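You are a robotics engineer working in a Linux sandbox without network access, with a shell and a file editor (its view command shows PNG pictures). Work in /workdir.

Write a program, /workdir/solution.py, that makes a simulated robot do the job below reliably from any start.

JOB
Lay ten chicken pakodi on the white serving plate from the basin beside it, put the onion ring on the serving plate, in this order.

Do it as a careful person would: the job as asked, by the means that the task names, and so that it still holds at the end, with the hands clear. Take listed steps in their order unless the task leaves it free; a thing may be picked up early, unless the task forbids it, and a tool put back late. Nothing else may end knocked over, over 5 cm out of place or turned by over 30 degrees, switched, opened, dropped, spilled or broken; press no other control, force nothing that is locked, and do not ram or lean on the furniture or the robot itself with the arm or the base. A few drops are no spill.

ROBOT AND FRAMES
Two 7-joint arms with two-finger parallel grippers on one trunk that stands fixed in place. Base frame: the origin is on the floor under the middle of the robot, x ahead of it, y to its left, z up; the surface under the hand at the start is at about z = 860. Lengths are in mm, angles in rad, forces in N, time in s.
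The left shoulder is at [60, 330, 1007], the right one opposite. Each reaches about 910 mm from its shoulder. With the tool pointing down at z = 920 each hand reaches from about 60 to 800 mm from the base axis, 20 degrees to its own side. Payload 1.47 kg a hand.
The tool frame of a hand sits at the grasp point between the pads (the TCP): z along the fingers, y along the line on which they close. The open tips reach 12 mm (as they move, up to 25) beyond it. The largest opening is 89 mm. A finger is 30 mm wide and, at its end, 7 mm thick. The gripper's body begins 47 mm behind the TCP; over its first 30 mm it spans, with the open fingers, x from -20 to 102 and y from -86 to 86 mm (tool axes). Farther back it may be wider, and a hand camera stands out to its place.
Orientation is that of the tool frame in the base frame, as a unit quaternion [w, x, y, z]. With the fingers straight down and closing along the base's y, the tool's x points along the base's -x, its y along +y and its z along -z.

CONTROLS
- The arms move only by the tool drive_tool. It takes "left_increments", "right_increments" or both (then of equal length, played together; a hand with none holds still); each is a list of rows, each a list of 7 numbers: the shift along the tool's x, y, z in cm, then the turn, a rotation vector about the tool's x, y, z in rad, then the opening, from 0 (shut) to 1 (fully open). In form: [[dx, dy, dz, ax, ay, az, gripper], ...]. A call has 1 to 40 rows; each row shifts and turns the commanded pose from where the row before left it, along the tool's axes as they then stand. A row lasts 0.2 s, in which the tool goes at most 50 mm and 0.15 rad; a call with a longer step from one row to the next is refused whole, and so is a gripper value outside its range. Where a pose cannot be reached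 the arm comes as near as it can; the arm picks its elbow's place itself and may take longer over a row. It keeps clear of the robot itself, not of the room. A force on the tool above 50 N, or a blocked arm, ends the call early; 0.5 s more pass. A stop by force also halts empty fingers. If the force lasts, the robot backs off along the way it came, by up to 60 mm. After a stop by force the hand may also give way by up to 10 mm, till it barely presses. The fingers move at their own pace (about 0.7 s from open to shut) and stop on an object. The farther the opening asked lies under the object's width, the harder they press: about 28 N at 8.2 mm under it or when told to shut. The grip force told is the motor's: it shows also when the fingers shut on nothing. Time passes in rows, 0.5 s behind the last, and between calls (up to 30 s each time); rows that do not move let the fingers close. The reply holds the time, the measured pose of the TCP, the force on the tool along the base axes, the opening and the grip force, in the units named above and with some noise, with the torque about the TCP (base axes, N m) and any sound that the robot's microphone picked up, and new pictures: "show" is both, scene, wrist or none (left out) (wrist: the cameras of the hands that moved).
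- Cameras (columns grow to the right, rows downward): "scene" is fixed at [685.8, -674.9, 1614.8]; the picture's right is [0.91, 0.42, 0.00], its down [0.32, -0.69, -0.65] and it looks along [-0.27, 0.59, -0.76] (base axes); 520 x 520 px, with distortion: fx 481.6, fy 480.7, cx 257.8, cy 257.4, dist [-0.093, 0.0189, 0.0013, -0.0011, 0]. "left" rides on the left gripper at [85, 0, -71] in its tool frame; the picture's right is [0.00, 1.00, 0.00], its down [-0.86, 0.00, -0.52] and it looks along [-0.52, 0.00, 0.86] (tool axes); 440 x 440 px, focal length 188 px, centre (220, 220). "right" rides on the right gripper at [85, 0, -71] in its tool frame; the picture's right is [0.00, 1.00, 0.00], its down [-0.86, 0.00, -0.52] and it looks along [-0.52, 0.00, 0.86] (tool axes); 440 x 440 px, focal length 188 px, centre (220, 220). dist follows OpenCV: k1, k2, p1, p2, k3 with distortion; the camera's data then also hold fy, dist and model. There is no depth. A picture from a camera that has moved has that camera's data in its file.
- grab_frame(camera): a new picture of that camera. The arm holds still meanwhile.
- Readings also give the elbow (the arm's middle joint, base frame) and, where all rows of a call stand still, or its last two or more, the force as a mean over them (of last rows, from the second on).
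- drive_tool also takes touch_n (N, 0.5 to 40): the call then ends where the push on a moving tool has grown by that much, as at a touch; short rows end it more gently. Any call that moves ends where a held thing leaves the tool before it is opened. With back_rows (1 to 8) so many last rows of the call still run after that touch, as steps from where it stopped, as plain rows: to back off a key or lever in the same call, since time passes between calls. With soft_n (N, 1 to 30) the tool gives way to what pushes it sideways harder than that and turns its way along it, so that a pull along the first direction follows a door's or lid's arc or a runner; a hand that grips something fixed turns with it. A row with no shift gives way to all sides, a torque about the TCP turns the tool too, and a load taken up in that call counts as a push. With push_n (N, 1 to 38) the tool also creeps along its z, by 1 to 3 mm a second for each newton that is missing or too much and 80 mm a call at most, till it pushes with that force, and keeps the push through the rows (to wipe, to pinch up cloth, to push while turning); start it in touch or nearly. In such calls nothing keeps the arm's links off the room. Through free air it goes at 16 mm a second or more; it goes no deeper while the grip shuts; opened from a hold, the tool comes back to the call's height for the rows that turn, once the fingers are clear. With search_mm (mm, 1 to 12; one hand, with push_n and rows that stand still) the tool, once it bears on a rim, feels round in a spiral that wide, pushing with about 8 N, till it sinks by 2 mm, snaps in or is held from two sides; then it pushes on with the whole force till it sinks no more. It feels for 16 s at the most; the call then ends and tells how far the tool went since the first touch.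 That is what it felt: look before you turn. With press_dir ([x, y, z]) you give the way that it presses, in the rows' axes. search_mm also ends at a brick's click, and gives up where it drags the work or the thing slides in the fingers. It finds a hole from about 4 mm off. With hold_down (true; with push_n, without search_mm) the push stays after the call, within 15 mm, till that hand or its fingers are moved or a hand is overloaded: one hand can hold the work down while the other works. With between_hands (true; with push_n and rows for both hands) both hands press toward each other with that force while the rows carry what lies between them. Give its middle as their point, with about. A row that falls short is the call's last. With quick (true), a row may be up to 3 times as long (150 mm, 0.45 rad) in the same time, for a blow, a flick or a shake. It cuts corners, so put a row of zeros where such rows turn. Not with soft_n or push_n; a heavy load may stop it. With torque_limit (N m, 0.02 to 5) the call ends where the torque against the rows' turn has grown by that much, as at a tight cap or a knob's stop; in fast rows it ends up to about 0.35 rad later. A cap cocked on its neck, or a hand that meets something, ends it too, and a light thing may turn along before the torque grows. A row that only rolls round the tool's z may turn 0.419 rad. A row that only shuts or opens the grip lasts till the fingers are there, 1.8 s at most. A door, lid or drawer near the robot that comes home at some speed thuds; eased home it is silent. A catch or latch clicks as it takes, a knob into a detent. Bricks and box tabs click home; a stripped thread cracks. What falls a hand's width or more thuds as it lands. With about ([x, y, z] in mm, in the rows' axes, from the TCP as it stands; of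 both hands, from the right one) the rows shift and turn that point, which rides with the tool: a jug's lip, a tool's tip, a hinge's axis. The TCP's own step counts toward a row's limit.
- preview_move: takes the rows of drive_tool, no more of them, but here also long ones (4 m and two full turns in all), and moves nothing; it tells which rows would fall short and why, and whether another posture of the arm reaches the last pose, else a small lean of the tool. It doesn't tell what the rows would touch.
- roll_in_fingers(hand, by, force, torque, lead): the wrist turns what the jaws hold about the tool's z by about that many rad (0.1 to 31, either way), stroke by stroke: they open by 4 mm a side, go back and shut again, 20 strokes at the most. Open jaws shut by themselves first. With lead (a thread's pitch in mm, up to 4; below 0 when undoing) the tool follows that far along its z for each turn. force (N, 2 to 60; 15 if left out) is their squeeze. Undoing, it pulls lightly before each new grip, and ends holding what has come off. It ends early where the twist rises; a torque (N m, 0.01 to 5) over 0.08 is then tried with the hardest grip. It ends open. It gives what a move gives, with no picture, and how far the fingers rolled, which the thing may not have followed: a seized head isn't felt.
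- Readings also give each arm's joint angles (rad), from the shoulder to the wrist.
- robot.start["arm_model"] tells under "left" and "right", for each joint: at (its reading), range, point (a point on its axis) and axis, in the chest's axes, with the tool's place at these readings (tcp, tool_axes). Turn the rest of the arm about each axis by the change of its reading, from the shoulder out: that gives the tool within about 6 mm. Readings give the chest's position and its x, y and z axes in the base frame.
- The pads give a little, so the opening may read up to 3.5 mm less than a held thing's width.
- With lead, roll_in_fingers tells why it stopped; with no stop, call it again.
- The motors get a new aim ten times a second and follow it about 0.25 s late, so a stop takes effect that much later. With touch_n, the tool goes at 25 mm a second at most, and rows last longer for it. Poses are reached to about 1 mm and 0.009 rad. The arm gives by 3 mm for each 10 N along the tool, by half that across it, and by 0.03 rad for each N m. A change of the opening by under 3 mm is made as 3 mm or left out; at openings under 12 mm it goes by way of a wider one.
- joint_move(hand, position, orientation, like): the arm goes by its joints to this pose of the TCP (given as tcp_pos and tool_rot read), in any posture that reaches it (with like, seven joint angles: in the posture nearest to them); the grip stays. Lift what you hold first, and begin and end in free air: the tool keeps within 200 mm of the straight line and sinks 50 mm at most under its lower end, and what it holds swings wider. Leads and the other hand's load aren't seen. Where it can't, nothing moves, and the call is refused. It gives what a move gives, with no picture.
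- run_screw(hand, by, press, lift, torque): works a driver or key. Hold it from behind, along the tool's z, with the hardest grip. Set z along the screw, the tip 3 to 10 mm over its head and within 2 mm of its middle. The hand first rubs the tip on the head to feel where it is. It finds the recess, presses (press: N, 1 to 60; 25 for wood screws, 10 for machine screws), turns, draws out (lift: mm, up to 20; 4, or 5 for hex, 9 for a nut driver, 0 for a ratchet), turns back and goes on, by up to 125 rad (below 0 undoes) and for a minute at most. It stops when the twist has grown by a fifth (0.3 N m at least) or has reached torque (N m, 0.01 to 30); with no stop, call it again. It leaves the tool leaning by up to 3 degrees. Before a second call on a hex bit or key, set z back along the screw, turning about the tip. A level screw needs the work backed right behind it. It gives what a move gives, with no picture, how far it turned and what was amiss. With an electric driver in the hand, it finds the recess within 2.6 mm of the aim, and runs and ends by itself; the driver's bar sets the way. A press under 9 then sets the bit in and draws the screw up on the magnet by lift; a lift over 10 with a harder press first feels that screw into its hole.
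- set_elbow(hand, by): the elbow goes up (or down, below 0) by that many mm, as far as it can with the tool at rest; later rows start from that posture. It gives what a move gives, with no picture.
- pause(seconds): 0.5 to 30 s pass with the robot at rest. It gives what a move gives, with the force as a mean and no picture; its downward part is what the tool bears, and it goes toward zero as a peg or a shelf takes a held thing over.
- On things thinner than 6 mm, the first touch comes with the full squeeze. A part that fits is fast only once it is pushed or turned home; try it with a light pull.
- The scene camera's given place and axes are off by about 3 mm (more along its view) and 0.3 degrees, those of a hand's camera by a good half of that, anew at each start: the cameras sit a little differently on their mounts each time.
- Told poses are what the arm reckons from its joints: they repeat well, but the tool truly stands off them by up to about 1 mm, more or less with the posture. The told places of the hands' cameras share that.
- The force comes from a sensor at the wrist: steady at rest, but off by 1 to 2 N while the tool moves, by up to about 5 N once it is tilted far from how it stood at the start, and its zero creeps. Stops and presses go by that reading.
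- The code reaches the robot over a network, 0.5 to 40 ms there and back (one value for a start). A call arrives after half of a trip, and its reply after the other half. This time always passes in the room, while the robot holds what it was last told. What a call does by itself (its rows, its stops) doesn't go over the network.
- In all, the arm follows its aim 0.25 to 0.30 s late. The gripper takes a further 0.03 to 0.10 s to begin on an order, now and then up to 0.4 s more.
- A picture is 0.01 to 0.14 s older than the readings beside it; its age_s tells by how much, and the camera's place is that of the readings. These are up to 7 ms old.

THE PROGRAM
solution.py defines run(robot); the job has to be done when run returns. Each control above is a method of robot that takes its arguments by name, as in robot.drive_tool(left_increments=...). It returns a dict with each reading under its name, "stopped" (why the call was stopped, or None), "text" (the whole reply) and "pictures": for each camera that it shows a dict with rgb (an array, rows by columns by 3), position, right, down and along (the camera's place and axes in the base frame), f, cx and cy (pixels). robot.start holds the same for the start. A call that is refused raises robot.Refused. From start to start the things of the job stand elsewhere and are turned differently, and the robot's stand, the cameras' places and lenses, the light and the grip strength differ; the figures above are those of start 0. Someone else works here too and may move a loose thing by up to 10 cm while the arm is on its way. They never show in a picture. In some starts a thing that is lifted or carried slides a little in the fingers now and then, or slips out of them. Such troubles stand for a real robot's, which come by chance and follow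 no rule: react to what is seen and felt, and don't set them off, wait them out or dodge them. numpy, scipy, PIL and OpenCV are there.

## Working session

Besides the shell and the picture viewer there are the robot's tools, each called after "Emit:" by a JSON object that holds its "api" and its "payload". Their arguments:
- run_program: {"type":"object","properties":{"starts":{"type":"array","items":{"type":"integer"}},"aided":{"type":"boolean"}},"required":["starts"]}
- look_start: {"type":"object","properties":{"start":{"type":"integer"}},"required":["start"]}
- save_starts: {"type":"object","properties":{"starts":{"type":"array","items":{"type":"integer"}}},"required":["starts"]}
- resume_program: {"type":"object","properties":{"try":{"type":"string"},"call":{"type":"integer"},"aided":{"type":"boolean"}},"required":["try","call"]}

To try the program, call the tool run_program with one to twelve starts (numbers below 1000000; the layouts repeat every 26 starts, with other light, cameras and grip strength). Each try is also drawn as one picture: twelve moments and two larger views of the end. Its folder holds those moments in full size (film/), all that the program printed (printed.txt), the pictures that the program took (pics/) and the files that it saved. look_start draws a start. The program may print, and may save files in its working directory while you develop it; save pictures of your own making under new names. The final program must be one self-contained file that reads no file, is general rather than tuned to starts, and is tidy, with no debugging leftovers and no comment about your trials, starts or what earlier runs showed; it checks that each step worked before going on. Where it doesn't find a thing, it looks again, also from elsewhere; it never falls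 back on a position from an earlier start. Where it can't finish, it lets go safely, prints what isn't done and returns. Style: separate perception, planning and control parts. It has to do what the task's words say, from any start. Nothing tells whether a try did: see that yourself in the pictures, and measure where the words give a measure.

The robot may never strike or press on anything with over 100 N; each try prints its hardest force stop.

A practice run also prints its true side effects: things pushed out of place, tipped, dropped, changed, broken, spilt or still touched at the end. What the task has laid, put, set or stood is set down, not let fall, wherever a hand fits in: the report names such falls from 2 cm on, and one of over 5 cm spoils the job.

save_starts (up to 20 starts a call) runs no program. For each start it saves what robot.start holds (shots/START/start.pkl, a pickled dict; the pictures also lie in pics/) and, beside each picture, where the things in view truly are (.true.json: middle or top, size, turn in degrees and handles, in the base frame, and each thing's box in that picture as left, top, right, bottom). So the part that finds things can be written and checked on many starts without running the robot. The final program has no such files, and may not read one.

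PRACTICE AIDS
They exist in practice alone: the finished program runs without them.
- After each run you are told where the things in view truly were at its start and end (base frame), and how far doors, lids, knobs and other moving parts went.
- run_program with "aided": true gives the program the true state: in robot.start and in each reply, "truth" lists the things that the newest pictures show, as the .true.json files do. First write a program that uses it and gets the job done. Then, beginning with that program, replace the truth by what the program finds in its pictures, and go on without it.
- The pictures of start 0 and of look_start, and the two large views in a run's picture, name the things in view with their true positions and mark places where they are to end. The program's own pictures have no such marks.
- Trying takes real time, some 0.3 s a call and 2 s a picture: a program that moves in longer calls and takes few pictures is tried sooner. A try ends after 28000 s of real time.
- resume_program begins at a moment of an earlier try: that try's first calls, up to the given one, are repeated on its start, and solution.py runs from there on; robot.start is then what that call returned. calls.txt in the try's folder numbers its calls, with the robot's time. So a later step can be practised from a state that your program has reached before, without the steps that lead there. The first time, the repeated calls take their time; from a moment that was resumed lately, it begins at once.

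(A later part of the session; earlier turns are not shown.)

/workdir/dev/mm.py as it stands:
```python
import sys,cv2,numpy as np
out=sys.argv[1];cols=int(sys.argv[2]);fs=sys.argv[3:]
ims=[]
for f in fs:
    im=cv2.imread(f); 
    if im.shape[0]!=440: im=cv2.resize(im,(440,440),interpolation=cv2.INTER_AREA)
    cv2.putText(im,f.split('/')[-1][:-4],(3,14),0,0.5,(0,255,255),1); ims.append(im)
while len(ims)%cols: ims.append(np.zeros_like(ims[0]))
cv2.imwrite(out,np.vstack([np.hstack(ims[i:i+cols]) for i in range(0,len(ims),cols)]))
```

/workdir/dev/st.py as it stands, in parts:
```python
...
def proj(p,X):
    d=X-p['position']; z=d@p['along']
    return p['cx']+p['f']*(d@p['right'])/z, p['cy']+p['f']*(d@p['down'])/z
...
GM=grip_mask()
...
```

Emit:
{"api": "run_program", "payload": {"starts": [5], "aided": true}}

```text
start 5: the program ran to its end; ended at 73 s after 66 calls; force stops 0; side effects: none; picture: runs/005_start5/film.png
truly, at the start (base frame, mm): serving plate middle [630.0, 404.0, 871.0], turned -88.0 degrees; chicken pakodi middle [683.0, 86.0, 877.0], turned 42.0 degrees; chicken pakodi middle [628.0, 168.0, 875.0], turned -158.0 degrees; chicken pakodi middle [575.0, 97.0, 875.0], turned -51.0 degrees; chicken pakodi middle [659.0, 142.0, 876.0], turned 155.0 degrees; chicken pakodi middle [578.0, 163.0, 876.0], turned -118.0 degrees; chicken pakodi middle [629.0, 86.0, 873.0], turned -9.0 degrees; chicken pakodi middle [615.0, 195.0, 885.0], turned -157.0 degrees; chicken pakodi middle [586.0, 63.0, 879.0], turned 0.0 degrees; chicken pakodi middle [662.0, 108.0, 883.0], turned 54.0 degrees; chicken pakodi middle [602.0, 104.0, 875.0], turned 60.0 degrees; chicken pakodi middle [654.0, 53.0, 880.0], turned 20.0 degrees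; chicken pakodi middle [681.0, 166.0, 883.0], turned 134.0 degrees; onion ring middle [483.0, -247.0, 887.0], turned -95.0 degrees; onion slice middle [545.0, -150.0, 882.0], turned -139.0 degrees; onion slice middle [565.0, -184.0, 882.0], turned -99.0 degrees
truly, at the end (base frame, mm): serving plate middle [567.0, 417.0, 871.0], turned -86.0 degrees; chicken pakodi middle [688.0, 84.0, 877.0], turned 37.0 degrees; chicken pakodi middle [628.0, 167.0, 875.0], turned -158.0 degrees; chicken pakodi middle [571.0, 94.0, 875.0], turned -53.0 degrees; chicken pakodi middle [659.0, 142.0, 876.0], turned 157.0 degrees; chicken pakodi middle [578.0, 162.0, 876.0], turned -118.0 degrees; chicken pakodi middle [633.0, 72.0, 872.0], turned 25.0 degrees; chicken pakodi middle [616.0, 194.0, 885.0], turned -157.0 degrees; chicken pakodi middle [586.0, 62.0, 879.0], turned 0.0 degrees; chicken pakodi middle [668.0, 108.0, 885.0], turned 91.0 degrees; chicken pakodi middle [595.0, 106.0, 875.0], turned 72.0 degrees; chicken pakodi middle [655.0, 53.0, 879.0], turned 23.0 degrees; chicken pakodi middle [682.0, 166.0, 883.0], turned 134.0 degrees; onion ring middle [483.0, -247.0, 887.0], turned -95.0 degrees; pakodi basin middle [628.0, 122.0, 904.0], turned -89.0 degrees; onion slice middle [559.0, -233.0, 882.0], turned -7.0 degrees
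truly, parts that move: middle table drawer slides from 0 (shut) to 330 (open) mm: 0 at the start, 0 to 0 on the way, 0 at the end
02 -0.008] None [1.047, 0.538, -0.89, 1.419, 0.415, 1.381, 1.522] F [0.1, -0.6, -0.2] clock 46.6 real 1.9
0.0 20.1
go 5 rows err [ 0.9 -0.4  1.5] [ 0.     0.    -0.001] None [0.983, 0.321, -1.031, 1.709, 0.288, 1.276, 1.267] F [0.2, 0.0, -0.1] clock 49.0 real 3.7
grip 50 50.4 0.1 [0.4, -0.2, -0.1] 50.9
7
right_gripper_force: 0.0
right_joint angles: [0.543, -0.852, -0.257, 2.149, -0.199, 1.824, -2.82]
right_elbow: [-93.0, -438.0, 1238.1]
left joints allow a turn about the tool's z of: [4.363, -2.269]
chest position: [0.1, -0.0, 1007.1]
chest axes: [[1.0, 0.0, 0.0], [0.0, 1.0, 0.0], [0.0, 0.0, 1.0]]
grip 88.9 88.7 0.0 [0.6, -0.3, -0.2] 52.0
go 13 rows err [-0.9  0.1 -0.3] [-0.008  0.002 -0.   ] None [1.152, -0.525, -1.122, 2.409, -0.649, 0.517, 0.161] F [0.2, -0.1, -0.2] clock 55.3 real 4.8
go 2 rows err [ 0.2 -0.1  0.4] [ 0.005 -0.005 -0.003] None [0.953, -0.677, -0.944, 2.557, -0.717, 0.569, 0.202] F [0.1, -0.1, -0.5] clock 56.3 real 1.6
go 3 rows err [0.7 0.4 0.1] [0.005 0.007 0.004] None [1.466, -0.422, -1.417, 2.239, -0.52, 0.496, 0.056] F [0.8, -0.4, -0.2] clock 57.4 real 2.4
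go 8 rows err [ 0.2  0.2 -1.4] [-0.002  0.001 -0.001] None [2.67, -0.663, -1.977, 1.667, -0.641, 1.248, -0.059] F [0.1, -0.4, -0.3] clock 59.8 real 4.2
go 1 rows err [-0.1  0.  20.3] [-0.004 -0.003 -0.001] stopped in row 1 (left hand): the force on the tool changed by as much as was asked; the commanded pose now lies on the row's line, as far along as the tool got [2.683, -0.67, -2.012, 1.698, -0.651, 1.197, -0.052] F [-0.3, -0.3, 0.3] clock 61.5 real 3.0
grip 0 0.0 21.8 [-0.7, 0.5, 6.2] 62.9
go 3 rows err [ -0.2   0.1 -24. ] [-0.002  0.001  0.001] stopped in row 3 (left hand): the held thing left the tool; the commanded pose is now the measured one [2.67, -0.62, -1.943, 1.58, -0.588, 1.351, -0.093] F [-0.2, -0.4, 0.1] clock 64.1 real 2.7
0.0 22.7
go 13 rows err [ 0.2 -0.5  0.7] [-0.001  0.002  0.004] None [2.862, -0.703, -2.225, 1.457, -0.567, 1.26, 1.309] F [0.0, -0.3, 0.2] clock 67.3 real 5.4
go 1 rows err [ 0.3  0.7 16.2] [-0.001  0.002  0.004] stopped in row 1 (left hand): the force on the tool changed by as much as was asked; the commanded pose now lies on the row's line, as far along as the tool got [2.873, -0.71, -2.258, 1.491, -0.565, 1.211, 1.307] F [0.0, -0.4, 0.1] clock 69.0 real 4.2
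grip 40 40.1 0.0 [-0.1, 0.0, 0.1] 70.1
go 11 rows err [-0.8  0.6 -1. ] [ 0.003 -0.001 -0.007] None [2.393, 0.564, -2.393, 1.85, 0.379, 1.712, 0.579] F [0.2, 0.1, -0.1] clock 72.8 real 5.0
```

```bash
cd /workdir; grep -E '^(go|grip|refused|[0-9])' runs/005_start5/printed.txt | sed 's/stopped in row \([0-9]*\).*got/TOUCH\1/' | cut -c1-190 | head -38; ls runs/005_start5/pics/*.png | xargs -n1 basename | tr '\n' ' '; cd runs/005_start5/pics;  python3 /workdir/dev/mm.py /workdir/dev/a.png 3 $(ls *_left.png | sed -n '2p;7,14p')
```

```text
go 7 rows err [ 0.1  0.4 -0.3] [0. 0. 0.] None [0.541, -0.852, -0.257, 2.15, -0.197, 1.822, -2.82] F [0.1, -0.1, 0.1] clock 2.7 real 3.6
go 21 rows err [-0.   0.8 -0. ] [0.005 0.    0.003] None [0.941, 0.016, -0.592, 2.21, 0.035, 0.379, -0.024] F [0.7, -0.1, 0.0] clock 7.5 real 6.1
go 2 rows err [-0.1 -0.7 -0. ] [-0.004 -0.004  0.001] None [0.883, -0.049, -0.627, 2.272, 0.056, 0.367, -0.147] F [0.6, -0.4, -0.4] clock 8.5 real 1.5
go 3 rows err [ 0.4  0.1 -0.7] [-0.008  0.005 -0.003] None [0.953, 0.096, -0.511, 2.122, -0.038, 0.403, 0.134] F [0.3, -0.2, -0.2] clock 9.6 real 1.6
go 2 rows err [0.1 0.2 0.3] [0.007 0.    0.002] None [1.007, -0.183, -0.62, 2.382, -0.29, 0.382, 0.255] F [0.4, -0.2, -0.2] clock 11.4 real 2.6
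go 3 rows err [-0.2  0.6 -0.7] [ 0.002  0.001 -0.002] None [0.991, 0.169, -0.681, 2.061, 0.271, 0.419, -0.222] F [0.0, -0.1, 0.3] clock 13.4 real 3.0
go 6 rows err [ 0.3 -0.4  1. ] [ 0.002 -0.     0.001] None [0.831, 0.618, -0.597, 1.391, 0.353, 1.239, -0.265] F [0.2, -0.3, -0.1] clock 16.0 real 3.6
go 2 rows err [ 0.5 -0.7 32.1] [0.    0.    0.001] TOUCH1 [0.829, 0.625, -0.59, 1.407, 0.354, 1.215, -0.269] F [0.2, -0.5, -0.1] clock 17.3 real 2.5
grip 36 35.9 0.0 [0.1, -0.1, -0.2] 18.4
grip 33 33.2 0.1 [0.1, -0.2, -0.5] 20.0
grip 30 30.0 0.0 [0.1, -0.3, -0.2] 20.7
grip 27 27.2 0.0 [0.3, -0.2, -0.2] 22.0
grip 24 23.9 0.0 [0.2, -0.1, -0.3] 22.7
grip 21 21.3 0.0 [0.2, -0.2, -0.1] 24.0
grip 18 18.4 0.1 [0.1, -0.2, -0.5] 25.2
grip 0 0.0 21.5 [0.0, -0.4, -0.3] 26.2
grip 0 0.0 21.4 [0.2, -0.4, -0.3] 26.9
go 2 rows err [-0.2  0.2 -1. ] [-0.004  0.001  0.001] None [0.794, 0.586, -0.588, 1.23, 0.312, 1.414, -0.234] F [0.0, -0.1, -1.4] clock 27.9 real 1.7
0.0 20.7
go 12 rows err [ 0.4 -1.1  1.1] [-0.001 -0.004  0.001] None [0.314, 0.532, -0.709, 1.59, 0.372, 1.155, -0.949] F [0.4, -0.4, 0.1] clock 31.7 real 6.2
go 2 rows err [ 0.  -0.5 22.8] [-0.001 -0.004  0.001] TOUCH2 [0.33, 0.56, -0.726, 1.616, 0.407, 1.119, -0.97] F [0.1, -0.1, 0.0] clock 33.3 real 2.7
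grip 3.0 4.0 0.0 [0.1, -0.4, 1.7] 35.1
grip 6.0 5.5 0.1 [-0.7, -0.7, 1.8] 36.4
grip 9.0 9.1 0.1 [-0.1, -0.8, 2.2] 37.6
go 3 rows err [ 0.3  0.8 -0.8] [ 0.001 -0.004 -0.001] None [0.279, 0.482, -0.709, 1.422, 0.318, 1.353, -0.911] F [-0.2, -0.5, -0.5] clock 38.8 real 2.2
go 16 rows err [0.1 0.3 1.4] [-0.004  0.005  0.005] None [1.066, 0.592, -0.885, 1.557, 0.483, 1.227, 1.48] F [-0.1, -0.2, 0.4] clock 42.5 real 4.8
go 2 rows err [ 0.2  0.7 22.5] [-0.004  0.005  0.005] TOUCH2 [1.061, 0.607, -0.867, 1.592, 0.497, 1.18, 1.47] F [0.2, 0.0, 0.2] clock 44.3 real 2.8
grip 0 0.0 20.5 [0.3, -0.3, -0.3] 45.5
go 3 rows err [-0.8 -1.7  0.3] [ 0.001 -0.002 -0.008] None [1.047, 0.538, -0.89, 1.419, 0.415, 1.381, 1.522] F [0.1, -0.6, -0.2] clock 46.6 real 1.9
0.0 20.1
go 5 rows err [ 0.9 -0.4  1.5] [ 0.     0.    -0.001] None [0.983, 0.321, -1.031, 1.709, 0.288, 1.276, 1.267] F [0.2, 0.0, -0.1] clock 49.0 real 3.7
grip 50 50.4 0.1 [0.4, -0.2, -0.1] 50.9
7
grip 88.9 88.7 0.0 [0.6, -0.3, -0.2] 52.0
go 13 rows err [-0.9  0.1 -0.3] [-0.008  0.002 -0.   ] None [1.152, -0.525, -1.122, 2.409, -0.649, 0.517, 0.161] F [0.2, -0.1, -0.2] clock 55.3 real 4.8
go 2 rows err [ 0.2 -0.1  0.4] [ 0.005 -0.005 -0.003] None [0.953, -0.677, -0.944, 2.557, -0.717, 0.569, 0.202] F [0.1, -0.1, -0.5] clock 56.3 real 1.6
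go 3 rows err [0.7 0.4 0.1] [0.005 0.007 0.004] None [1.466, -0.422, -1.417, 2.239, -0.52, 0.496, 0.056] F [0.8, -0.4, -0.2] clock 57.4 real 2.4
go 8 rows err [ 0.2  0.2 -1.4] [-0.002  0.001 -0.001] None [2.67, -0.663, -1.977, 1.667, -0.641, 1.248, -0.059] F [0.1, -0.4, -0.3] clock 59.8 real 4.2
000_left.png 000_right.png 000_scene.png 004_left.png 006_left.png 008_left.png 010_left.png 013_left.png 015_left.png 017_left.png 029_left.png 031_left.png 034_left.png 036_left.png 042_left.png 044_left.png 047_left.png 049_left.png 051_left.png 057_left.png 060_left.png 062_left.png 064_left.png 067_left.png 069_left.png 071_left.png 078_scene.png 
```

View /workdir/dev/a.png

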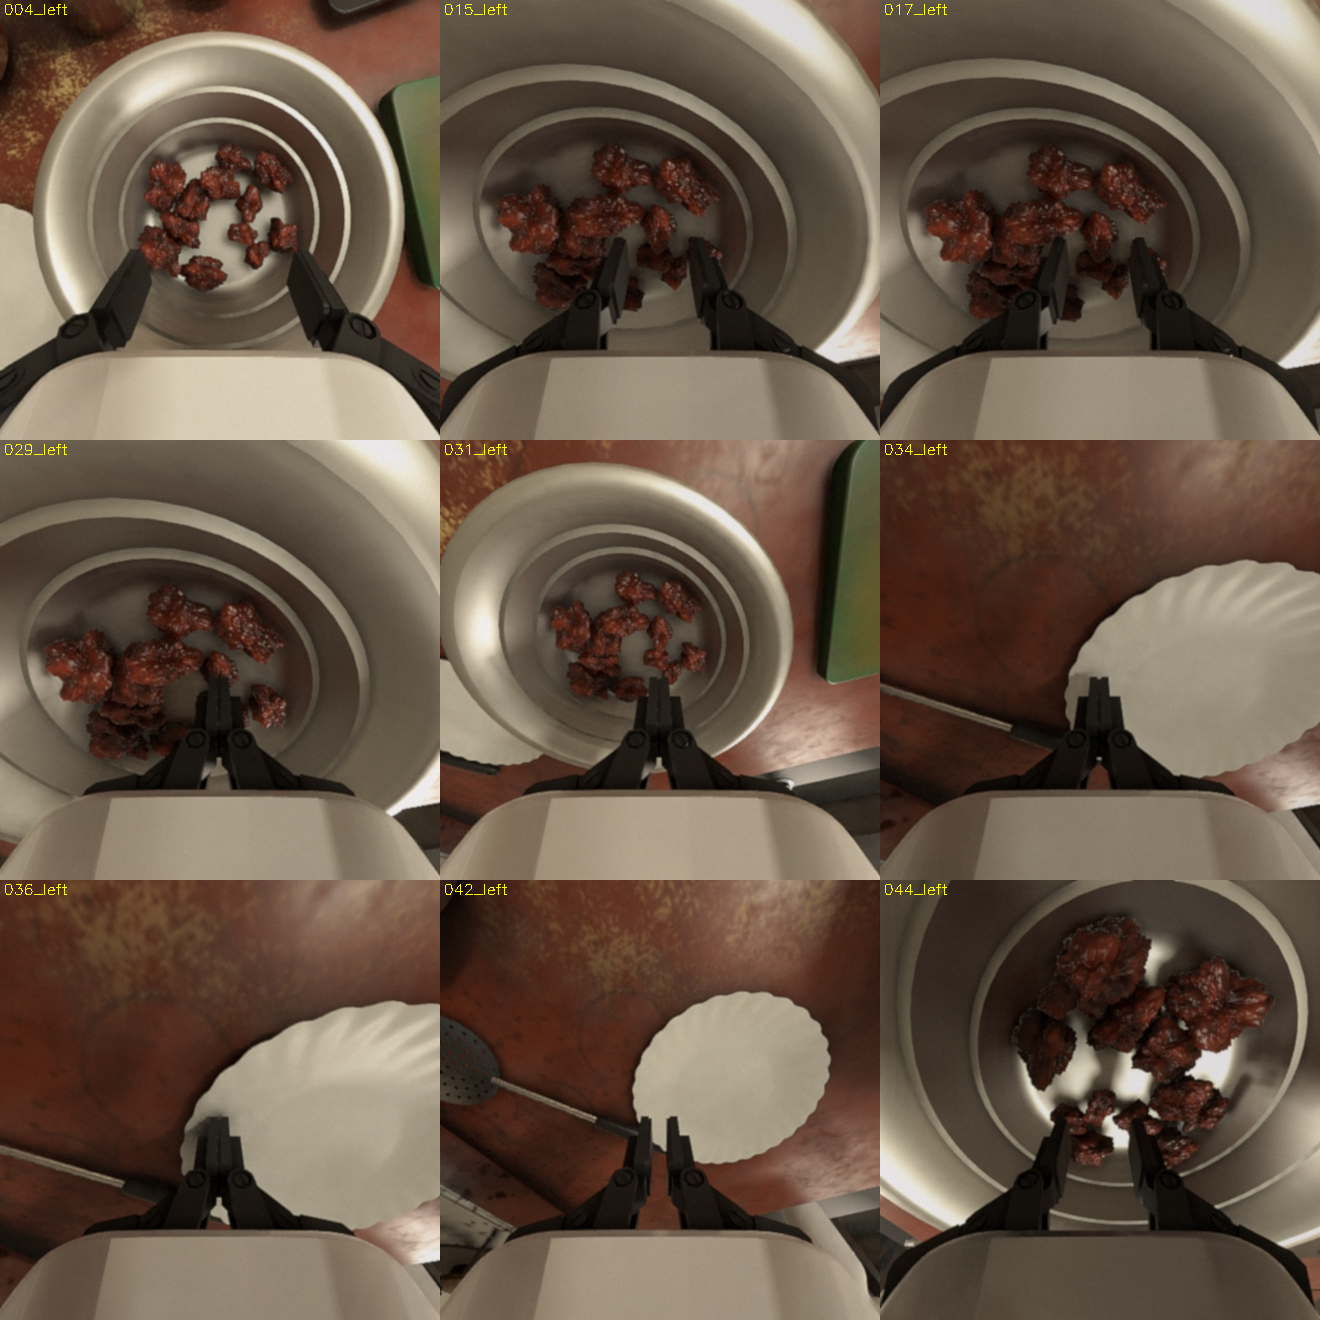

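```bash
cd /workdir; cat > dev/t6.py <<'E'
import pickle, numpy as np
log=pickle.load(open('runs/005_start5/log.pkl','rb'))
for r in log:
    print(r['L']['clock'],r['L']['left_tcp_pos'],[(t['name'][:7],t['centre']) for t in r['truth'] if t['name'] in('serving plate','pakodi basin')])
print(log[0]['text'],log[0]['taken'])
E
python3 dev/t6.py | cut -c1-170 | sed -n '1,14p;27,30p'; head -5 runs/005_start5/calls.txt | cut -c1-200
```

```text
7.5 [593.1, 135.5, 980.4] [('serving', [630.0, 404.0, 871.0]), ('pakodi ', [627.0, 123.0, 904.0])]
8.5 [593.0, 189.0, 980.4] [('serving', [630.0, 404.0, 871.0]), ('pakodi ', [627.0, 123.0, 904.0])]
9.6 [593.5, 79.8, 979.7] [('serving', [630.0, 404.0, 871.0]), ('pakodi ', [627.0, 123.0, 904.0])]
11.4 [538.2, 134.9, 980.7] [('serving', [630.0, 404.0, 871.0]), ('pakodi ', [627.0, 123.0, 904.0])]
13.4 [632.9, 135.3, 979.7] [('serving', [630.0, 404.0, 871.0]), ('pakodi ', [627.0, 123.0, 904.0])]
16.0 [629.3, 85.6, 931.0] [('serving', [630.0, 404.0, 871.0]), ('pakodi ', [627.0, 123.0, 904.0])]
17.3 [629.5, 85.3, 921.1] [('serving', [630.0, 404.0, 871.0]), ('pakodi ', [627.0, 123.0, 904.0])]
26.9 [629.4, 85.3, 921.2] [('serving', [630.0, 404.0, 871.0]), ('pakodi ', [627.0, 123.0, 904.0])]
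27.9 [628.8, 86.2, 999.0] [('serving', [630.0, 404.0, 871.0]), ('pakodi ', [627.0, 123.0, 904.0])]
31.7 [630.4, 472.9, 921.1] [('serving', [563.0, 413.0, 871.0])]
33.3 [630.0, 473.5, 902.8] [('serving', [564.0, 414.0, 871.0])]
38.8 [630.3, 474.8, 999.2] [('serving', [567.0, 417.0, 871.0])]
42.5 [602.1, 104.3, 931.4] [('serving', [567.0, 417.0, 871.0]), ('pakodi ', [627.0, 123.0, 904.0])]
44.3 [602.2, 104.7, 911.5] [('serving', [567.0, 417.0, 871.0]), ('pakodi ', [627.0, 123.0, 904.0])]
1 2.7 s drive_tool
2 7.5 s drive_tool
3 7.5 s grab_frame
4 8.5 s drive_tool
5 8.5 s grab_frame
```

```bash
cd /workdir; cat > dev/t7.py <<'E'
import pickle, numpy as np, cv2
from scipy import ndimage as ni
log=pickle.load(open('runs/003_start0/log.pkl','rb'))
exec(open('dev/st.py').read().split('def feats')[0].split('truth=')[1].split('\n',1)[1])
def prof(V,c,rs,zs):
    a=np.linspace(0,2*np.pi,180,endpoint=False); E=np.zeros((len(zs),len(rs)-1))
    for i,z in enumerate(zs):
        X=np.stack(np.broadcast_arrays(c[0]+rs[:,None]*np.cos(a),c[1]+rs[:,None]*np.sin(a),z),-1)
        s=0;n=0
        for p in V:
            u,v=proj(p,X);u=(u-.5).astype('f4');v=(v-.5).astype('f4')
            g=cv2.remap(np.log(p['rgb'][...,1].astype('f4')+10),u,v,1); ok=cv2.remap(GM.astype('f4'),u,v,1)>.99
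            ok=ok[1:]&ok[:-1]; s=s+(np.clip(np.diff(g,axis=0),-.15,.15)*ok).sum(1); n=n+ok.sum(1)
        E[i]=s/n
    return E
V=[r['pictures']['left'] for r in log[2:10]]
rs=np.arange(55,150,.5);zs=np.arange(856,960,1.)
best=[]
for dx in np.arange(-2,2.1,1):
  for dy in np.arange(-2,2.1,1):
    E=prof(V,(619+dx,-88+dy),np.arange(90,105,.5),np.arange(894,908,2.)); best.append((abs(E).max(),dx,dy))
print(sorted(best)[-3:]); _,dx,dy=max(best)
E=prof(V,(619+dx,-88+dy),rs,zs)
A=abs(E); pk=(A==ni.maximum_filter(A,(15,5)))&(A>0.012)
for i,j in zip(*np.nonzero(pk)): print('z',zs[i],'r',rs[j]+.25,round(E[i,j],3))
V=[r['pictures']['left'] for r in log[12:15]]
rs=np.arange(40,125,.5);zs=np.arange(856,900,1.)
E=prof(V,(612+dx,201+dy),rs,zs)
A=abs(E); pk=(A==ni.maximum_filter(A,(15,5)))&(A>0.004)
for i,j in zip(*np.nonzero(pk)): print('plate z',zs[i],'r',rs[j]+.25,round(E[i,j],3))
E
python3 dev/t7.py; cd runs/004_start0/pics;  python3 /workdir/dev/mm.py /workdir/dev/a.png 3 014_right.png 017_right.png 019_right.png
```

```text
[(np.float64(0.06046615659500181), np.float64(1.0), np.float64(1.0)), (np.float64(0.08173610949019974), np.float64(2.0), np.float64(1.0)), (np.float64(0.0844141916761788), np.float64(2.0), np.float64(0.0))]
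z 860.0 r 72.25 0.013
z 862.0 r 88.25 -0.014
z 864.0 r 147.25 0.013
z 866.0 r 86.25 -0.016
z 866.0 r 100.75 0.022
z 867.0 r 70.25 0.015
z 868.0 r 106.25 0.018
z 868.0 r 144.75 0.013
z 872.0 r 83.25 -0.014
z 873.0 r 141.75 0.014
z 875.0 r 67.75 0.015
z 879.0 r 95.75 0.028
z 879.0 r 137.75 0.014
z 880.0 r 66.25 0.015
z 891.0 r 100.25 0.102
z 891.0 r 104.75 -0.093
z 896.0 r 88.25 0.016
z 903.0 r 122.75 0.015
z 908.0 r 131.75 0.012
z 909.0 r 83.25 0.015
z 911.0 r 127.75 0.014
z 918.0 r 81.75 0.015
z 919.0 r 92.75 0.017
z 919.0 r 113.25 0.09
z 919.0 r 117.75 -0.061
z 920.0 r 80.25 0.014
z 920.0 r 86.75 0.025
z 927.0 r 75.25 0.014
z 928.0 r 82.75 0.023
z 929.0 r 120.75 0.016
z 930.0 r 106.75 0.024
z 932.0 r 105.25 0.024
z 933.0 r 71.25 0.012
z 934.0 r 79.75 0.024
z 938.0 r 77.75 0.022
z 939.0 r 111.25 0.014
z 941.0 r 99.75 0.026
z 944.0 r 91.25 0.013
z 946.0 r 96.75 0.025
z 946.0 r 129.25 0.029
z 947.0 r 139.25 -0.113
z 949.0 r 94.75 0.025
z 951.0 r 84.75 0.012
z 953.0 r 92.25 0.022
z 954.0 r 82.25 0.015
z 954.0 r 99.75 0.013
z 957.0 r 79.75 0.015
z 957.0 r 89.75 0.021
z 958.0 r 68.25 0.021
z 958.0 r 97.25 0.013
z 958.0 r 118.75 0.017
plate z 880.0 r 112.25 -0.12
plate z 897.0 r 99.25 -0.021
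```

View /workdir/dev/a.png

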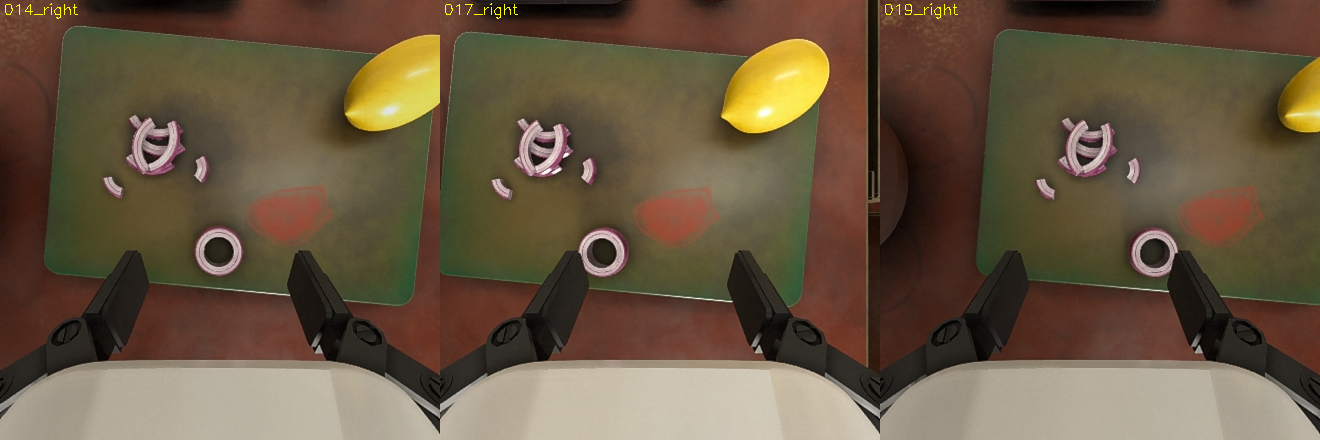

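```bash
cd /workdir; cat > dev/t8.py <<'E'
import pickle, numpy as np, cv2
from scipy import ndimage as ni
src=open('dev/t7.py').read()
exec(src.split("V=[r['pictures']['left'] for r in log[2:10]]")[0])
log=pickle.load(open('runs/004_start0/log.pkl','rb'))
V=[r['pictures']['right'] for r in log if r['tag']=='ring']
best=[]
for dx in np.arange(-3,3.1,.5):
  for dy in np.arange(-3,3.1,.5):
    E=prof(V,(548+dx,-423+dy),np.arange(8,16,.5),np.arange(890,900,1.)); best.append((abs(E).max(),dx,dy))
print(sorted(best)[-3:]); _,dx,dy=max(best)
p=V[0]; a=np.linspace(0,6.28,60)
for r in np.arange(8,27,1.):
    X=np.stack([548+dx+r*np.cos(a),-423+dy+r*np.sin(a),0*a+895],-1);u,v=proj(p,X)
    print(r,cv2.remap(p['rgb'],(u-.5).astype('f4')[None],(v-.5).astype('f4')[None],1)[0].mean(0).round())
cv2.imwrite('dev/a.png',np.hstack([cv2.resize(p['rgb'][205:295,x-45:x+45,::-1],None,fx=5,fy=5,interpolation=cv2.INTER_CUBIC) for p,x in zip(V,(220,163,275))]))
E
python3 dev/t8.py
```

```text
[(np.float64(0.14946540549949364), np.float64(0.0), np.float64(1.0)), (np.float64(0.1499999717429832), np.float64(-0.5), np.float64(1.5)), (np.float64(0.1499999828552932), np.float64(0.0), np.float64(1.5))]
8.0 [38. 34. 24.]
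9.0 [35. 31. 22.]
10.0 [37. 32. 24.]
11.0 [41. 35. 28.]
12.0 [43. 34. 29.]
13.0 [110.  96.  93.]
14.0 [195. 177. 175.]
15.0 [195. 175. 173.]
16.0 [194. 172. 171.]
17.0 [164. 141. 141.]
18.0 [193. 170. 170.]
19.0 [202. 173. 176.]
20.0 [155. 118. 125.]
21.0 [100.  65.  67.]
22.0 [76. 54. 45.]
23.0 [68. 56. 38.]
24.0 [65. 59. 37.]
25.0 [67. 62. 39.]
26.0 [69. 64. 41.]
```

View /workdir/dev/a.png

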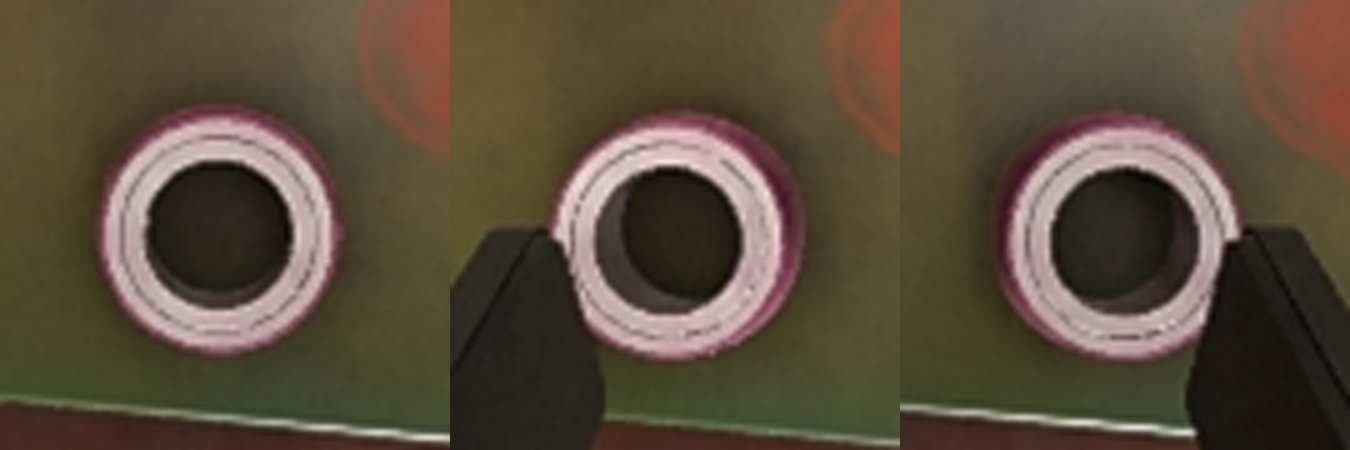

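```bash
mkdir -p /workdir/dev/src; cd /workdir/dev/src; cat > 1_models.py <<'E'
"""Lay ten pakodi from the basin on the serving plate, then the onion ring.

The file has five parts: models of the things and of the hand, perception,
planning, control and the job itself. Lengths are in mm, angles in rad, and
places are in the base frame unless a name says otherwise.
"""
from dataclasses import dataclass, replace
from itertools import product

import cv2
import numpy as np
from scipy import ndimage
from scipy.spatial import ConvexHull
from scipy.spatial.transform import Rotation

# ----------------------------------------------------------------------------
# Models
# ----------------------------------------------------------------------------

PORTION = 10
COUNTER_Z = 860.0
UP = np.array([0.0, 0.0, 1.0])

BASIN_FLOOR_Z, BASIN_RIM_Z = COUNTER_Z + 2.5, COUNTER_Z + 88.0
BASIN_FLOOR_RADIUS, BASIN_RADIUS, BASIN_FLARE = 82.0, 140.0, 0.5
PLATE_FLOOR_Z, PLATE_RIM_Z = COUNTER_Z + 4.5, COUNTER_Z + 22.0
PLATE_FLOOR_RADIUS, PLATE_RADIUS = 58.0, 112.0
RING_RADIUS, RING_HEIGHT = 22.5, 15.0
BOARD_Z = COUNTER_Z + 20.0


@dataclass(frozen=True)
class Outline:
    """Concentric edges of a round thing: (height over its base, radius, sign).

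    The sign is +1 where the picture gets lighter outwards, -1 where darker.
    """
    edges: tuple
    tolerance: float


BASIN = Outline(((31, 100.3, 1), (31, 104.7, -1), (59, 113.3, 1), (59, 117.7, -1),
                 (86.5, 139.4, -1)), 1.2)
PLATE = Outline(((21, 111.3, -1),), 2.6)
RING = Outline(((15, 13.0, 1), (15, 20.3, -1)), 1.3)

SHOULDER = {"left": np.array([60.0, 330.0, 1007.0]), "right": np.array([60.0, -330.0, 1007.0])}
WRIST_REACH, WRIST_BEHIND, WRIST_ASIDE = 632.0, 247.0, 76.0
MAX_TWIST = 2.2
FULL_OPENING = 88.9
PAD_HALF_WIDTH, PAD_THICKNESS, RIB_HALF_WIDTH, RIB_THICKNESS, RIB_START = 16.0, 7.0, 8.0, 14.0, 10.0
CAMERA_IN_TOOL = np.array([85.0, 0.0, -71.0])


def box(xs, ys, zs):
    return np.array(list(product(xs, ys, zs)), float)


def tip_length(opening):
    """How far the fingertips reach beyond the TCP; they swing on 55 mm links."""
    return np.sqrt(55.0 ** 2 - (opening / 2 - 9.0) ** 2) - 30.0


def finger_parts():
    """Convex parts of one finger, from the middle of its pad's tip; y points outwards."""
    return [box((-PAD_HALF_WIDTH, PAD_HALF_WIDTH), (0, PAD_THICKNESS), (0, -40)),
            box((-RIB_HALF_WIDTH, RIB_HALF_WIDTH), (0, RIB_THICKNESS), (-RIB_START, -40)),
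            np.array([(x, y, z) for x in (-14, 14) for y, z in ((4, -40), (19, -40), (4, -55))]
                     + [(x, y, z) for x in (-8, 8) for y, z in ((34, -57), (50, -76), (20, -80))], float)]


BODY_PARTS = [
    np.vstack([box((-22, 30), (-52, 52), (-47,)), box((-38, 38), (-52, 52), (-140,))]),
    box((-58, -33), (-22, 22), (-83, -123)),
    np.array([(x, y, z) for y in (-14, 14) for x, z in ((74, -80), (100, -63), (113, -85))], float),
]


def hand_parts(opening):
    """Convex parts of the whole hand in the tool frame."""
    tip = np.array([0.0, opening / 2, tip_length(opening)])
    return [(part + tip) * (1, side, 1) for part in finger_parts() for side in (1, -1)] + BODY_PARTS


def turn_about_up(angle):
    return Rotation.from_rotvec(np.multiply.outer(angle, UP)).as_matrix()


def tool_axes(yaw, lean):
    """Tool axes (columns) for a hand turned by yaw whose fingers lean towards `lean`."""
    lean = np.asarray(lean, float)
    tilt = np.stack([lean[..., 1], -lean[..., 0], np.zeros_like(lean[..., 0])], -1)
    return Rotation.from_rotvec(tilt).as_matrix() @ turn_about_up(yaw) @ np.diag([1.0, -1.0, -1.0])


def direction(angle):
    return np.stack([np.cos(angle), np.sin(angle)], -1)


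def wrap(angle):
    return (angle + np.pi) % (2 * np.pi) - np.pi


def at_height(xy, z):
    return np.array([xy[0], xy[1], z], float)


@dataclass(frozen=True)
class Pose:
    """A hand's pose. Yaw is where its camera side faces; lean is a level vector in rad."""
    position: np.ndarray
    yaw: float
    lean: np.ndarray

    @classmethod
    def from_axes(cls, position, axes, near_yaw):
        level = axes[:2, 2]
        size = np.linalg.norm(level)
        lean = level * np.arctan2(size, -axes[2, 2]) / max(size, 1e-9)
        turn = tool_axes(0.0, lean).T @ axes
        yaw = -np.arctan2(turn[1, 0], turn[0, 0])
        return cls(np.array(position, float), near_yaw + wrap(yaw - near_yaw), lean)

    @property
    def axes(self):
        return tool_axes(self.yaw, self.lean)

    def to_base(self, points):
        return self.position + points @ self.axes.T

    def to_tool(self, points):
        return (points - self.position) @ self.axes

    def shifted(self, shift):
        return replace(self, position=self.position + shift)

    def backed(self, distance):
        return self.shifted(-distance * self.axes[:, 2])

    def towards(self, other, share):
        return Pose(self.position + share * (other.position - self.position),
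                    self.yaw + share * (other.yaw - self.yaw),
                    self.lean + share * (other.lean - self.lean))


E
cat > 2a_round.py <<'E'
# ----------------------------------------------------------------------------
# Perception
# ----------------------------------------------------------------------------

class View:
    """One picture with its camera. `clear` is 0 where the hand or its load is in the way."""

    def __init__(self, picture, pose=None, parts=(), mount_error=np.zeros(3)):
        self.rgb = picture["rgb"].astype(np.float32)
        self.pose = pose
        self.position = np.array(picture["position"], float)
        self.axes = np.column_stack([picture["right"], picture["down"], picture["along"]])
        self.focal = np.array([picture["f"], picture.get("fy", picture["f"])], float)
        self.centre = np.array([picture["cx"], picture["cy"]], float) - 0.5
        self.distortion = picture.get("dist")
        self.light = np.log(self.rgb[..., 1:].mean(-1) + 10)
        if pose is not None:
            self.position = self.position + pose.axes @ mount_error
        hidden = np.zeros(self.light.shape, np.uint8)
        for part in parts:
            cv2.fillConvexPoly(hidden, cv2.convexHull(self.project(pose.to_base(part)).astype(np.int32)), 1)
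        self.clear = 1.0 - cv2.dilate(hidden, np.ones((9, 9), np.uint8)).astype(np.float32)

    def project(self, points):
        local = (points - self.position) @ self.axes
        flat = local[..., :2] / np.maximum(local[..., 2:], 1.0)
        if self.distortion is not None:
            k1, k2, p1, p2, k3 = self.distortion
            x, y = np.clip(flat[..., 0], -1.3, 1.3), np.clip(flat[..., 1], -1.3, 1.3)
            r2 = x * x + y * y
            gain = 1 + r2 * (k1 + r2 * (k2 + r2 * k3))
            flat = np.stack([x * gain + 2 * p1 * x * y + p2 * (r2 + 2 * x * x),
                             y * gain + 2 * p2 * x * y + p1 * (r2 + 2 * y * y)], -1)
        return (flat * self.focal + self.centre).astype(np.float32)

    def rays(self, pixels):
        flat = (pixels - self.centre) / self.focal
        if self.distortion is not None:
            flat = cv2.undistortPoints(flat.reshape(-1, 1, 2), np.eye(3),
                                       np.array(self.distortion, float)).reshape(flat.shape)
        return np.concatenate([flat, np.ones_like(flat[..., :1])], -1) @ self.axes.T

    def sample(self, image, points):
        """The image's values at a 2-D array of points, and which of them are in sight."""
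        pixels = self.project(points)
        values = cv2.remap(image, pixels, None, cv2.INTER_LINEAR, borderMode=cv2.BORDER_REPLICATE)
        return values, cv2.remap(self.clear, pixels, None, cv2.INTER_LINEAR) > 0.99


def level_grid(centre, half, z, step):
    """A square of points at height z, indexed [x, y]."""
    offsets = np.arange(-half, half + step / 2, step)
    x, y = np.meshgrid(centre[0] + offsets, centre[1] + offsets, indexing="ij")
    return np.dstack([x, y, np.full_like(x, z)])


def circle_points(centre, radii, count):
    """Points on level circles, indexed [radius, angle]."""
    spokes = direction(np.arange(count) * 2 * np.pi / count)
    level = np.multiply.outer(np.asarray(radii, float), spokes)
    return centre + np.concatenate([level, np.zeros_like(level[..., :1])], -1)


def outline_votes(view, outline, near, half, step):
    """How well the outline fits, for a grid of places of its base round `near`."""
    margin = int(np.ceil(max(edge[1] for edge in outline.edges) / step)) + 2
    grid = level_grid(near, (round(half / step) + margin) * step, near[2], step)
    offsets = level_grid((0, 0), margin * step, 0, step)[..., :2]
    distance = np.linalg.norm(offsets, axis=-1) + 1e-6
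    votes = 0.0
    for height, radius, sign in outline.edges:
        light, seen = view.sample(view.light, grid + height * UP)
        slope = np.dstack(np.gradient(cv2.GaussianBlur(light, (0, 0), 0.7)))
        slope *= (ndimage.binary_erosion(seen) / (np.linalg.norm(slope, axis=-1) + 0.03))[..., None]
        band = np.exp(-0.5 * ((distance - radius) / (0.7 * step)) ** 2)
        kernel = sign * offsets * (band / distance / band.sum())[..., None]
        votes = votes + sum(cv2.filter2D(slope[..., i], -1, kernel[..., i]) for i in (0, 1))
    inner = (slice(margin, -margin),) * 2
    return grid[inner], votes[inner] / len(outline.edges)


def strongest_peaks(grid, votes, count):
    rows, columns = np.nonzero(votes == ndimage.maximum_filter(votes, 9))
    order = np.argsort(-votes[rows, columns])[:count]
    return grid[rows[order], columns[order]]


def edge_misfits(view, outline, base, search):
    """For each spoke in sight: how far the edge lies outside the outline, and how a shift moves it."""
    steps = np.arange(-search, search + 0.01, 0.4)
    misfits, effects, strengths = [], [], []
    for height, radius, sign in outline.edges:
        centre = base + height * UP
        points = circle_points(centre, radius + steps, 96)
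        light, seen = view.sample(view.light, points)
        slope = sign * ndimage.gaussian_filter1d(light, 1.5, axis=0, order=1, mode="nearest") / 0.4
        weights = np.maximum(slope - 0.6 * slope.max(0), 0) * (abs(steps[:, None] - steps[slope.argmax(0)]) < 2)
        spokes = direction(np.arange(96) * 2 * np.pi / 96)
        ray = points[len(steps) // 2] - view.position
        rise = -(spokes * ray[:, :2]).sum(1) / ray[:, 2]
        keep = seen.all(0)
        misfits.append((steps @ weights / (weights.sum(0) + 1e-9))[keep])
        effects.append(np.column_stack([spokes, rise])[keep])
        strengths.append(slope.max(0)[keep])
    return np.concatenate(misfits), np.concatenate(effects), np.concatenate(strengths)


def fit_outline(views, outline, guess, free_height=False):
    """Refine a round thing's base; also give the share of its visible edges that bear it out."""
    base, free = np.array(guess, float), 3 if free_height else 2
    support = 0.0
    for search in (5.2, 4.0, 4.0, 3.2):
        found = [edge_misfits(view, outline, base, search) for view in views]
        misfit, effect, strength = (np.concatenate(column) for column in zip(*found))
        if len(misfit) < 25:
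            return base, 0.0
        sharp = strength > 0.03
        shift = np.zeros(free)
        for _ in range(4):
            weight = sharp / (1 + ((misfit - effect[:, :free] @ shift) / outline.tolerance) ** 2)
            weighted = effect[:, :free].T * weight
            shift = np.linalg.solve(weighted @ effect[:, :free] + 0.05 * np.eye(free), weighted @ misfit)
        base[:free] += shift
        support = np.mean(sharp & (abs(misfit - effect[:, :free] @ shift) < outline.tolerance))
    return base, support


def find_basin(view, near, half):
    grid, votes = outline_votes(view, BASIN, at_height(near, COUNTER_Z), half, 2.0)
    fits = [fit_outline([view], BASIN, peak) for peak in strongest_peaks(grid, votes, 1)]
    return next((base for base, support in fits if support > 0.4), None)


def is_plain_white(view, base):
    """Whether the disc at `base` is mostly of one light, pale colour, as the plate is."""
    inside, seen = view.sample(view.rgb, circle_points(base + 15 * UP, np.arange(10, 106, 5), 48))
    around, seen_around = view.sample(view.light, circle_points(base + 15 * UP, (122, 128), 48))
    if seen.sum() < 60 or not seen_around.any():
        return False
    light = np.log(inside[seen][:, 1:].mean(-1) + 10)
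    pale = inside[seen][light >= np.percentile(light, 50)]
    upper, middle = np.percentile(light, (85, 60))
    return (upper - middle < 0.15 and middle - np.median(around[seen_around]) > 0.25
            and np.median(pale.min(-1) / pale.max(-1).clip(1)) > 0.6)


def find_plate(view, near, half):
    grid, votes = outline_votes(view, PLATE, at_height(near, COUNTER_Z), half, 2.0)
    for peak in strongest_peaks(grid, votes, 4):
        base, support = fit_outline([view], PLATE, peak)
        if support > 0.55 and is_plain_white(view, base):
            return base
    return None


def ring_likeness(view, base):
    """How much lighter the ring's cut face is than its hole and its surroundings, nearly all round."""
    light, seen = view.sample(view.light, circle_points(base + RING_HEIGHT * UP, (0, 6, 15, 18, 27), 32))
    face = light[2:4].max(0)
    around = np.minimum(face - light[:2].mean(), face - light[4])[seen.all(0)]
    return np.percentile(around, 15) if len(around) > 20 else 0.0


def find_ring(view, near, half):
    """The likeliest place of the onion ring's base, at the height of `near`."""
    grid, votes = outline_votes(view, RING, near, half, 2.0)
    fits = [fit_outline([view], RING, peak)[0] for peak in strongest_peaks(grid, votes, 12)]
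    best = max(fits, key=lambda base: ring_likeness(view, base))
    return best if ring_likeness(view, best) > 0.2 else None


def mount_error_from(views, basin):
    """The hand camera's offset in the tool frame, from sights of the basin at several yaws."""
    rows, values = [], []
    for view in views:
        seen, support = fit_outline([view], BASIN, basin, free_height=True)
        if support > 0.5:
            rows.append(np.column_stack([np.eye(3)[:, :2], -view.pose.axes]))
            values.append(seen - basin)
    prior = np.diag([0.01, 0.01, 0.2, 0.2, 0.2])
    return np.linalg.lstsq(np.vstack(rows + [prior]), np.concatenate(values + [np.zeros(5)]), rcond=None)[0][2:]


E
cd /workdir; cat > dev/lib.py <<'E'
import glob,sys,types
def load():
    src=''.join(open(f).read() for f in sorted(glob.glob('/workdir/dev/src/*.py')))
    m=types.ModuleType('sol'); sys.modules['sol']=m
    open('/workdir/dev/_built.py','w').write(src)
    exec(compile(src,'/workdir/dev/_built.py','exec'),m.__dict__); return m
S=load()
E
cat > dev/t9.py <<'E'
import sys; sys.path.insert(0,'/workdir/dev')
from lib import S
import pickle,json,numpy as np,time
for s in range(26):
    d=pickle.load(open(f'shots/{s}/start.pkl','rb'))
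    t=json.load(open(f'shots/{s}/pics/000_scene.true.json'))['things']
    g=lambda n:np.mean([x['centre'] for x in t if x['name']==n],0)
    v=S.View(d['pictures']['scene']); t0=time.time()
    b=S.find_basin(v,(560,50),520); p=S.find_plate(v,b,460) if b is not None else None; r=S.find_ring(v,np.array([520,-100,880.]),560)
    f=lambda a,n:None if a is None else np.round(a[:2]-g(n)[:2],1)
    print(s,f(b,'chicken pakodi'),f(p,'serving plate'),f(r,'onion ring'), [None if x is None else round(S.fit_outline([v],o,x)[1],2) for x,o in((b,S.BASIN),(p,S.PLATE),(r,S.RING))], r is not None and round(S.ring_likeness(v,r),2),round(time.time()-t0,1))
E
python3 dev/t9.py
```

```text
0 [-2.7  6.3] [0.2 2.1] [-1.5  1.1] [np.float64(0.41), np.float64(0.81), np.float64(0.96)] 1.02 0.9
1 None None [ 3.8 -3. ] [None, None, np.float64(1.0)] 0.93 0.8
2 [2.6 0.4] [4.7 1.7] [ 3.1 -4.6] [np.float64(0.5), np.float64(1.0), np.float64(0.68)] 0.79 0.9
3 [-1.1  7.6] [1.1 4.5] [1.9 6.2] [np.float64(0.76), np.float64(1.0), np.float64(0.74)] 0.82 0.8
4 [-1.6 -2.4] [ 1.4 -9.3] [ 1.2 -6.2] [np.float64(0.49), np.float64(1.0), np.float64(0.99)] 0.93 0.8
5 None None [-0.1 -6.3] [None, None, np.float64(1.0)] 1.05 0.7
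6 None None [-1.4  0.9] [None, None, np.float64(1.0)] 1.0 0.8
7 [-3.7  9. ] [-0.6  5.4] [-2.  10.4] [np.float64(0.67), np.float64(1.0), np.float64(0.71)] 0.65 1.0
8 None None [0.8 2.5] [None, None, np.float64(1.0)] 1.07 1.0
9 [-0.4  6.9] [4.1 4.7] [0.9 0.8] [np.float64(0.51), np.float64(0.95), np.float64(1.0)] 0.93 1.0
10 [0.3 0.1] [ 2.3 -5.2] [ 2.1 -5.6] [np.float64(0.42), np.float64(0.79), np.float64(1.0)] 1.04 1.0
11 [-5.6 -0.9] [-2.6 -5. ] [-3.2 -3.6] [np.float64(0.62), np.float64(1.0), np.float64(0.51)] 0.78 1.1
12 [-3.8  7.1] [-1.5  5. ] [-3.7  5. ] [np.float64(0.55), np.float64(1.0), np.float64(0.73)] 0.7 1.2
13 None None [-0.3 -2.2] [None, None, np.float64(0.99)] 0.97 0.8
14 [-5.9  0.7] [-2.  -1.9] [-5.1 -4.5] [np.float64(0.77), np.float64(1.0), np.float64(0.91)] 0.88 0.9
15 [-0.6  0.3] [ 2.1 -3.6] [ 2.1 -1.4] [np.float64(0.85), np.float64(1.0), np.float64(0.72)] 0.88 1.2
16 [-3.2 -0.3] [-2.3  0.6] [-0.3 -4.5] [np.float64(0.51), np.float64(1.0), np.float64(0.46)] 0.7 0.9
17 [-0.9 18.8] [ 0.7 13.9] [ 2.9 20.4] [np.float64(0.75), np.float64(1.0), np.float64(0.83)] 0.78 1.0
18 None None [-0.7 -5.9] [None, None, np.float64(0.99)] 1.0 0.9
19 [-6.3  8.2] [-5.   4.8] [-3.5  6.6] [np.float64(0.56), np.float64(1.0), np.float64(0.67)] 0.78 1.0
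20 None None [-2.4  1.1] [None, None, np.float64(1.0)] 1.04 0.9
21 None None [-1.5  9. ] [None, None, np.float64(0.42)] 0.53 0.9
22 None None [-2.   5.3] [None, None, np.float64(0.98)] 1.0 0.9
23 [-3.4  8.5] [-1.8  3.3] [-0.4  7.6] [np.float64(0.61), np.float64(1.0), np.float64(0.83)] 0.84 1.2
24 [-3.1 -3.4] [-0.8 -3.3] [ -0.4 -10.5] [np.float64(0.6), np.float64(1.0), np.float64(0.79)] 0.82 1.0
25 [3.7 9. ] [5.  5.3] [7.5 7.1] [np.float64(0.64), np.float64(1.0), np.float64(0.88)] 0.84 1.2
```

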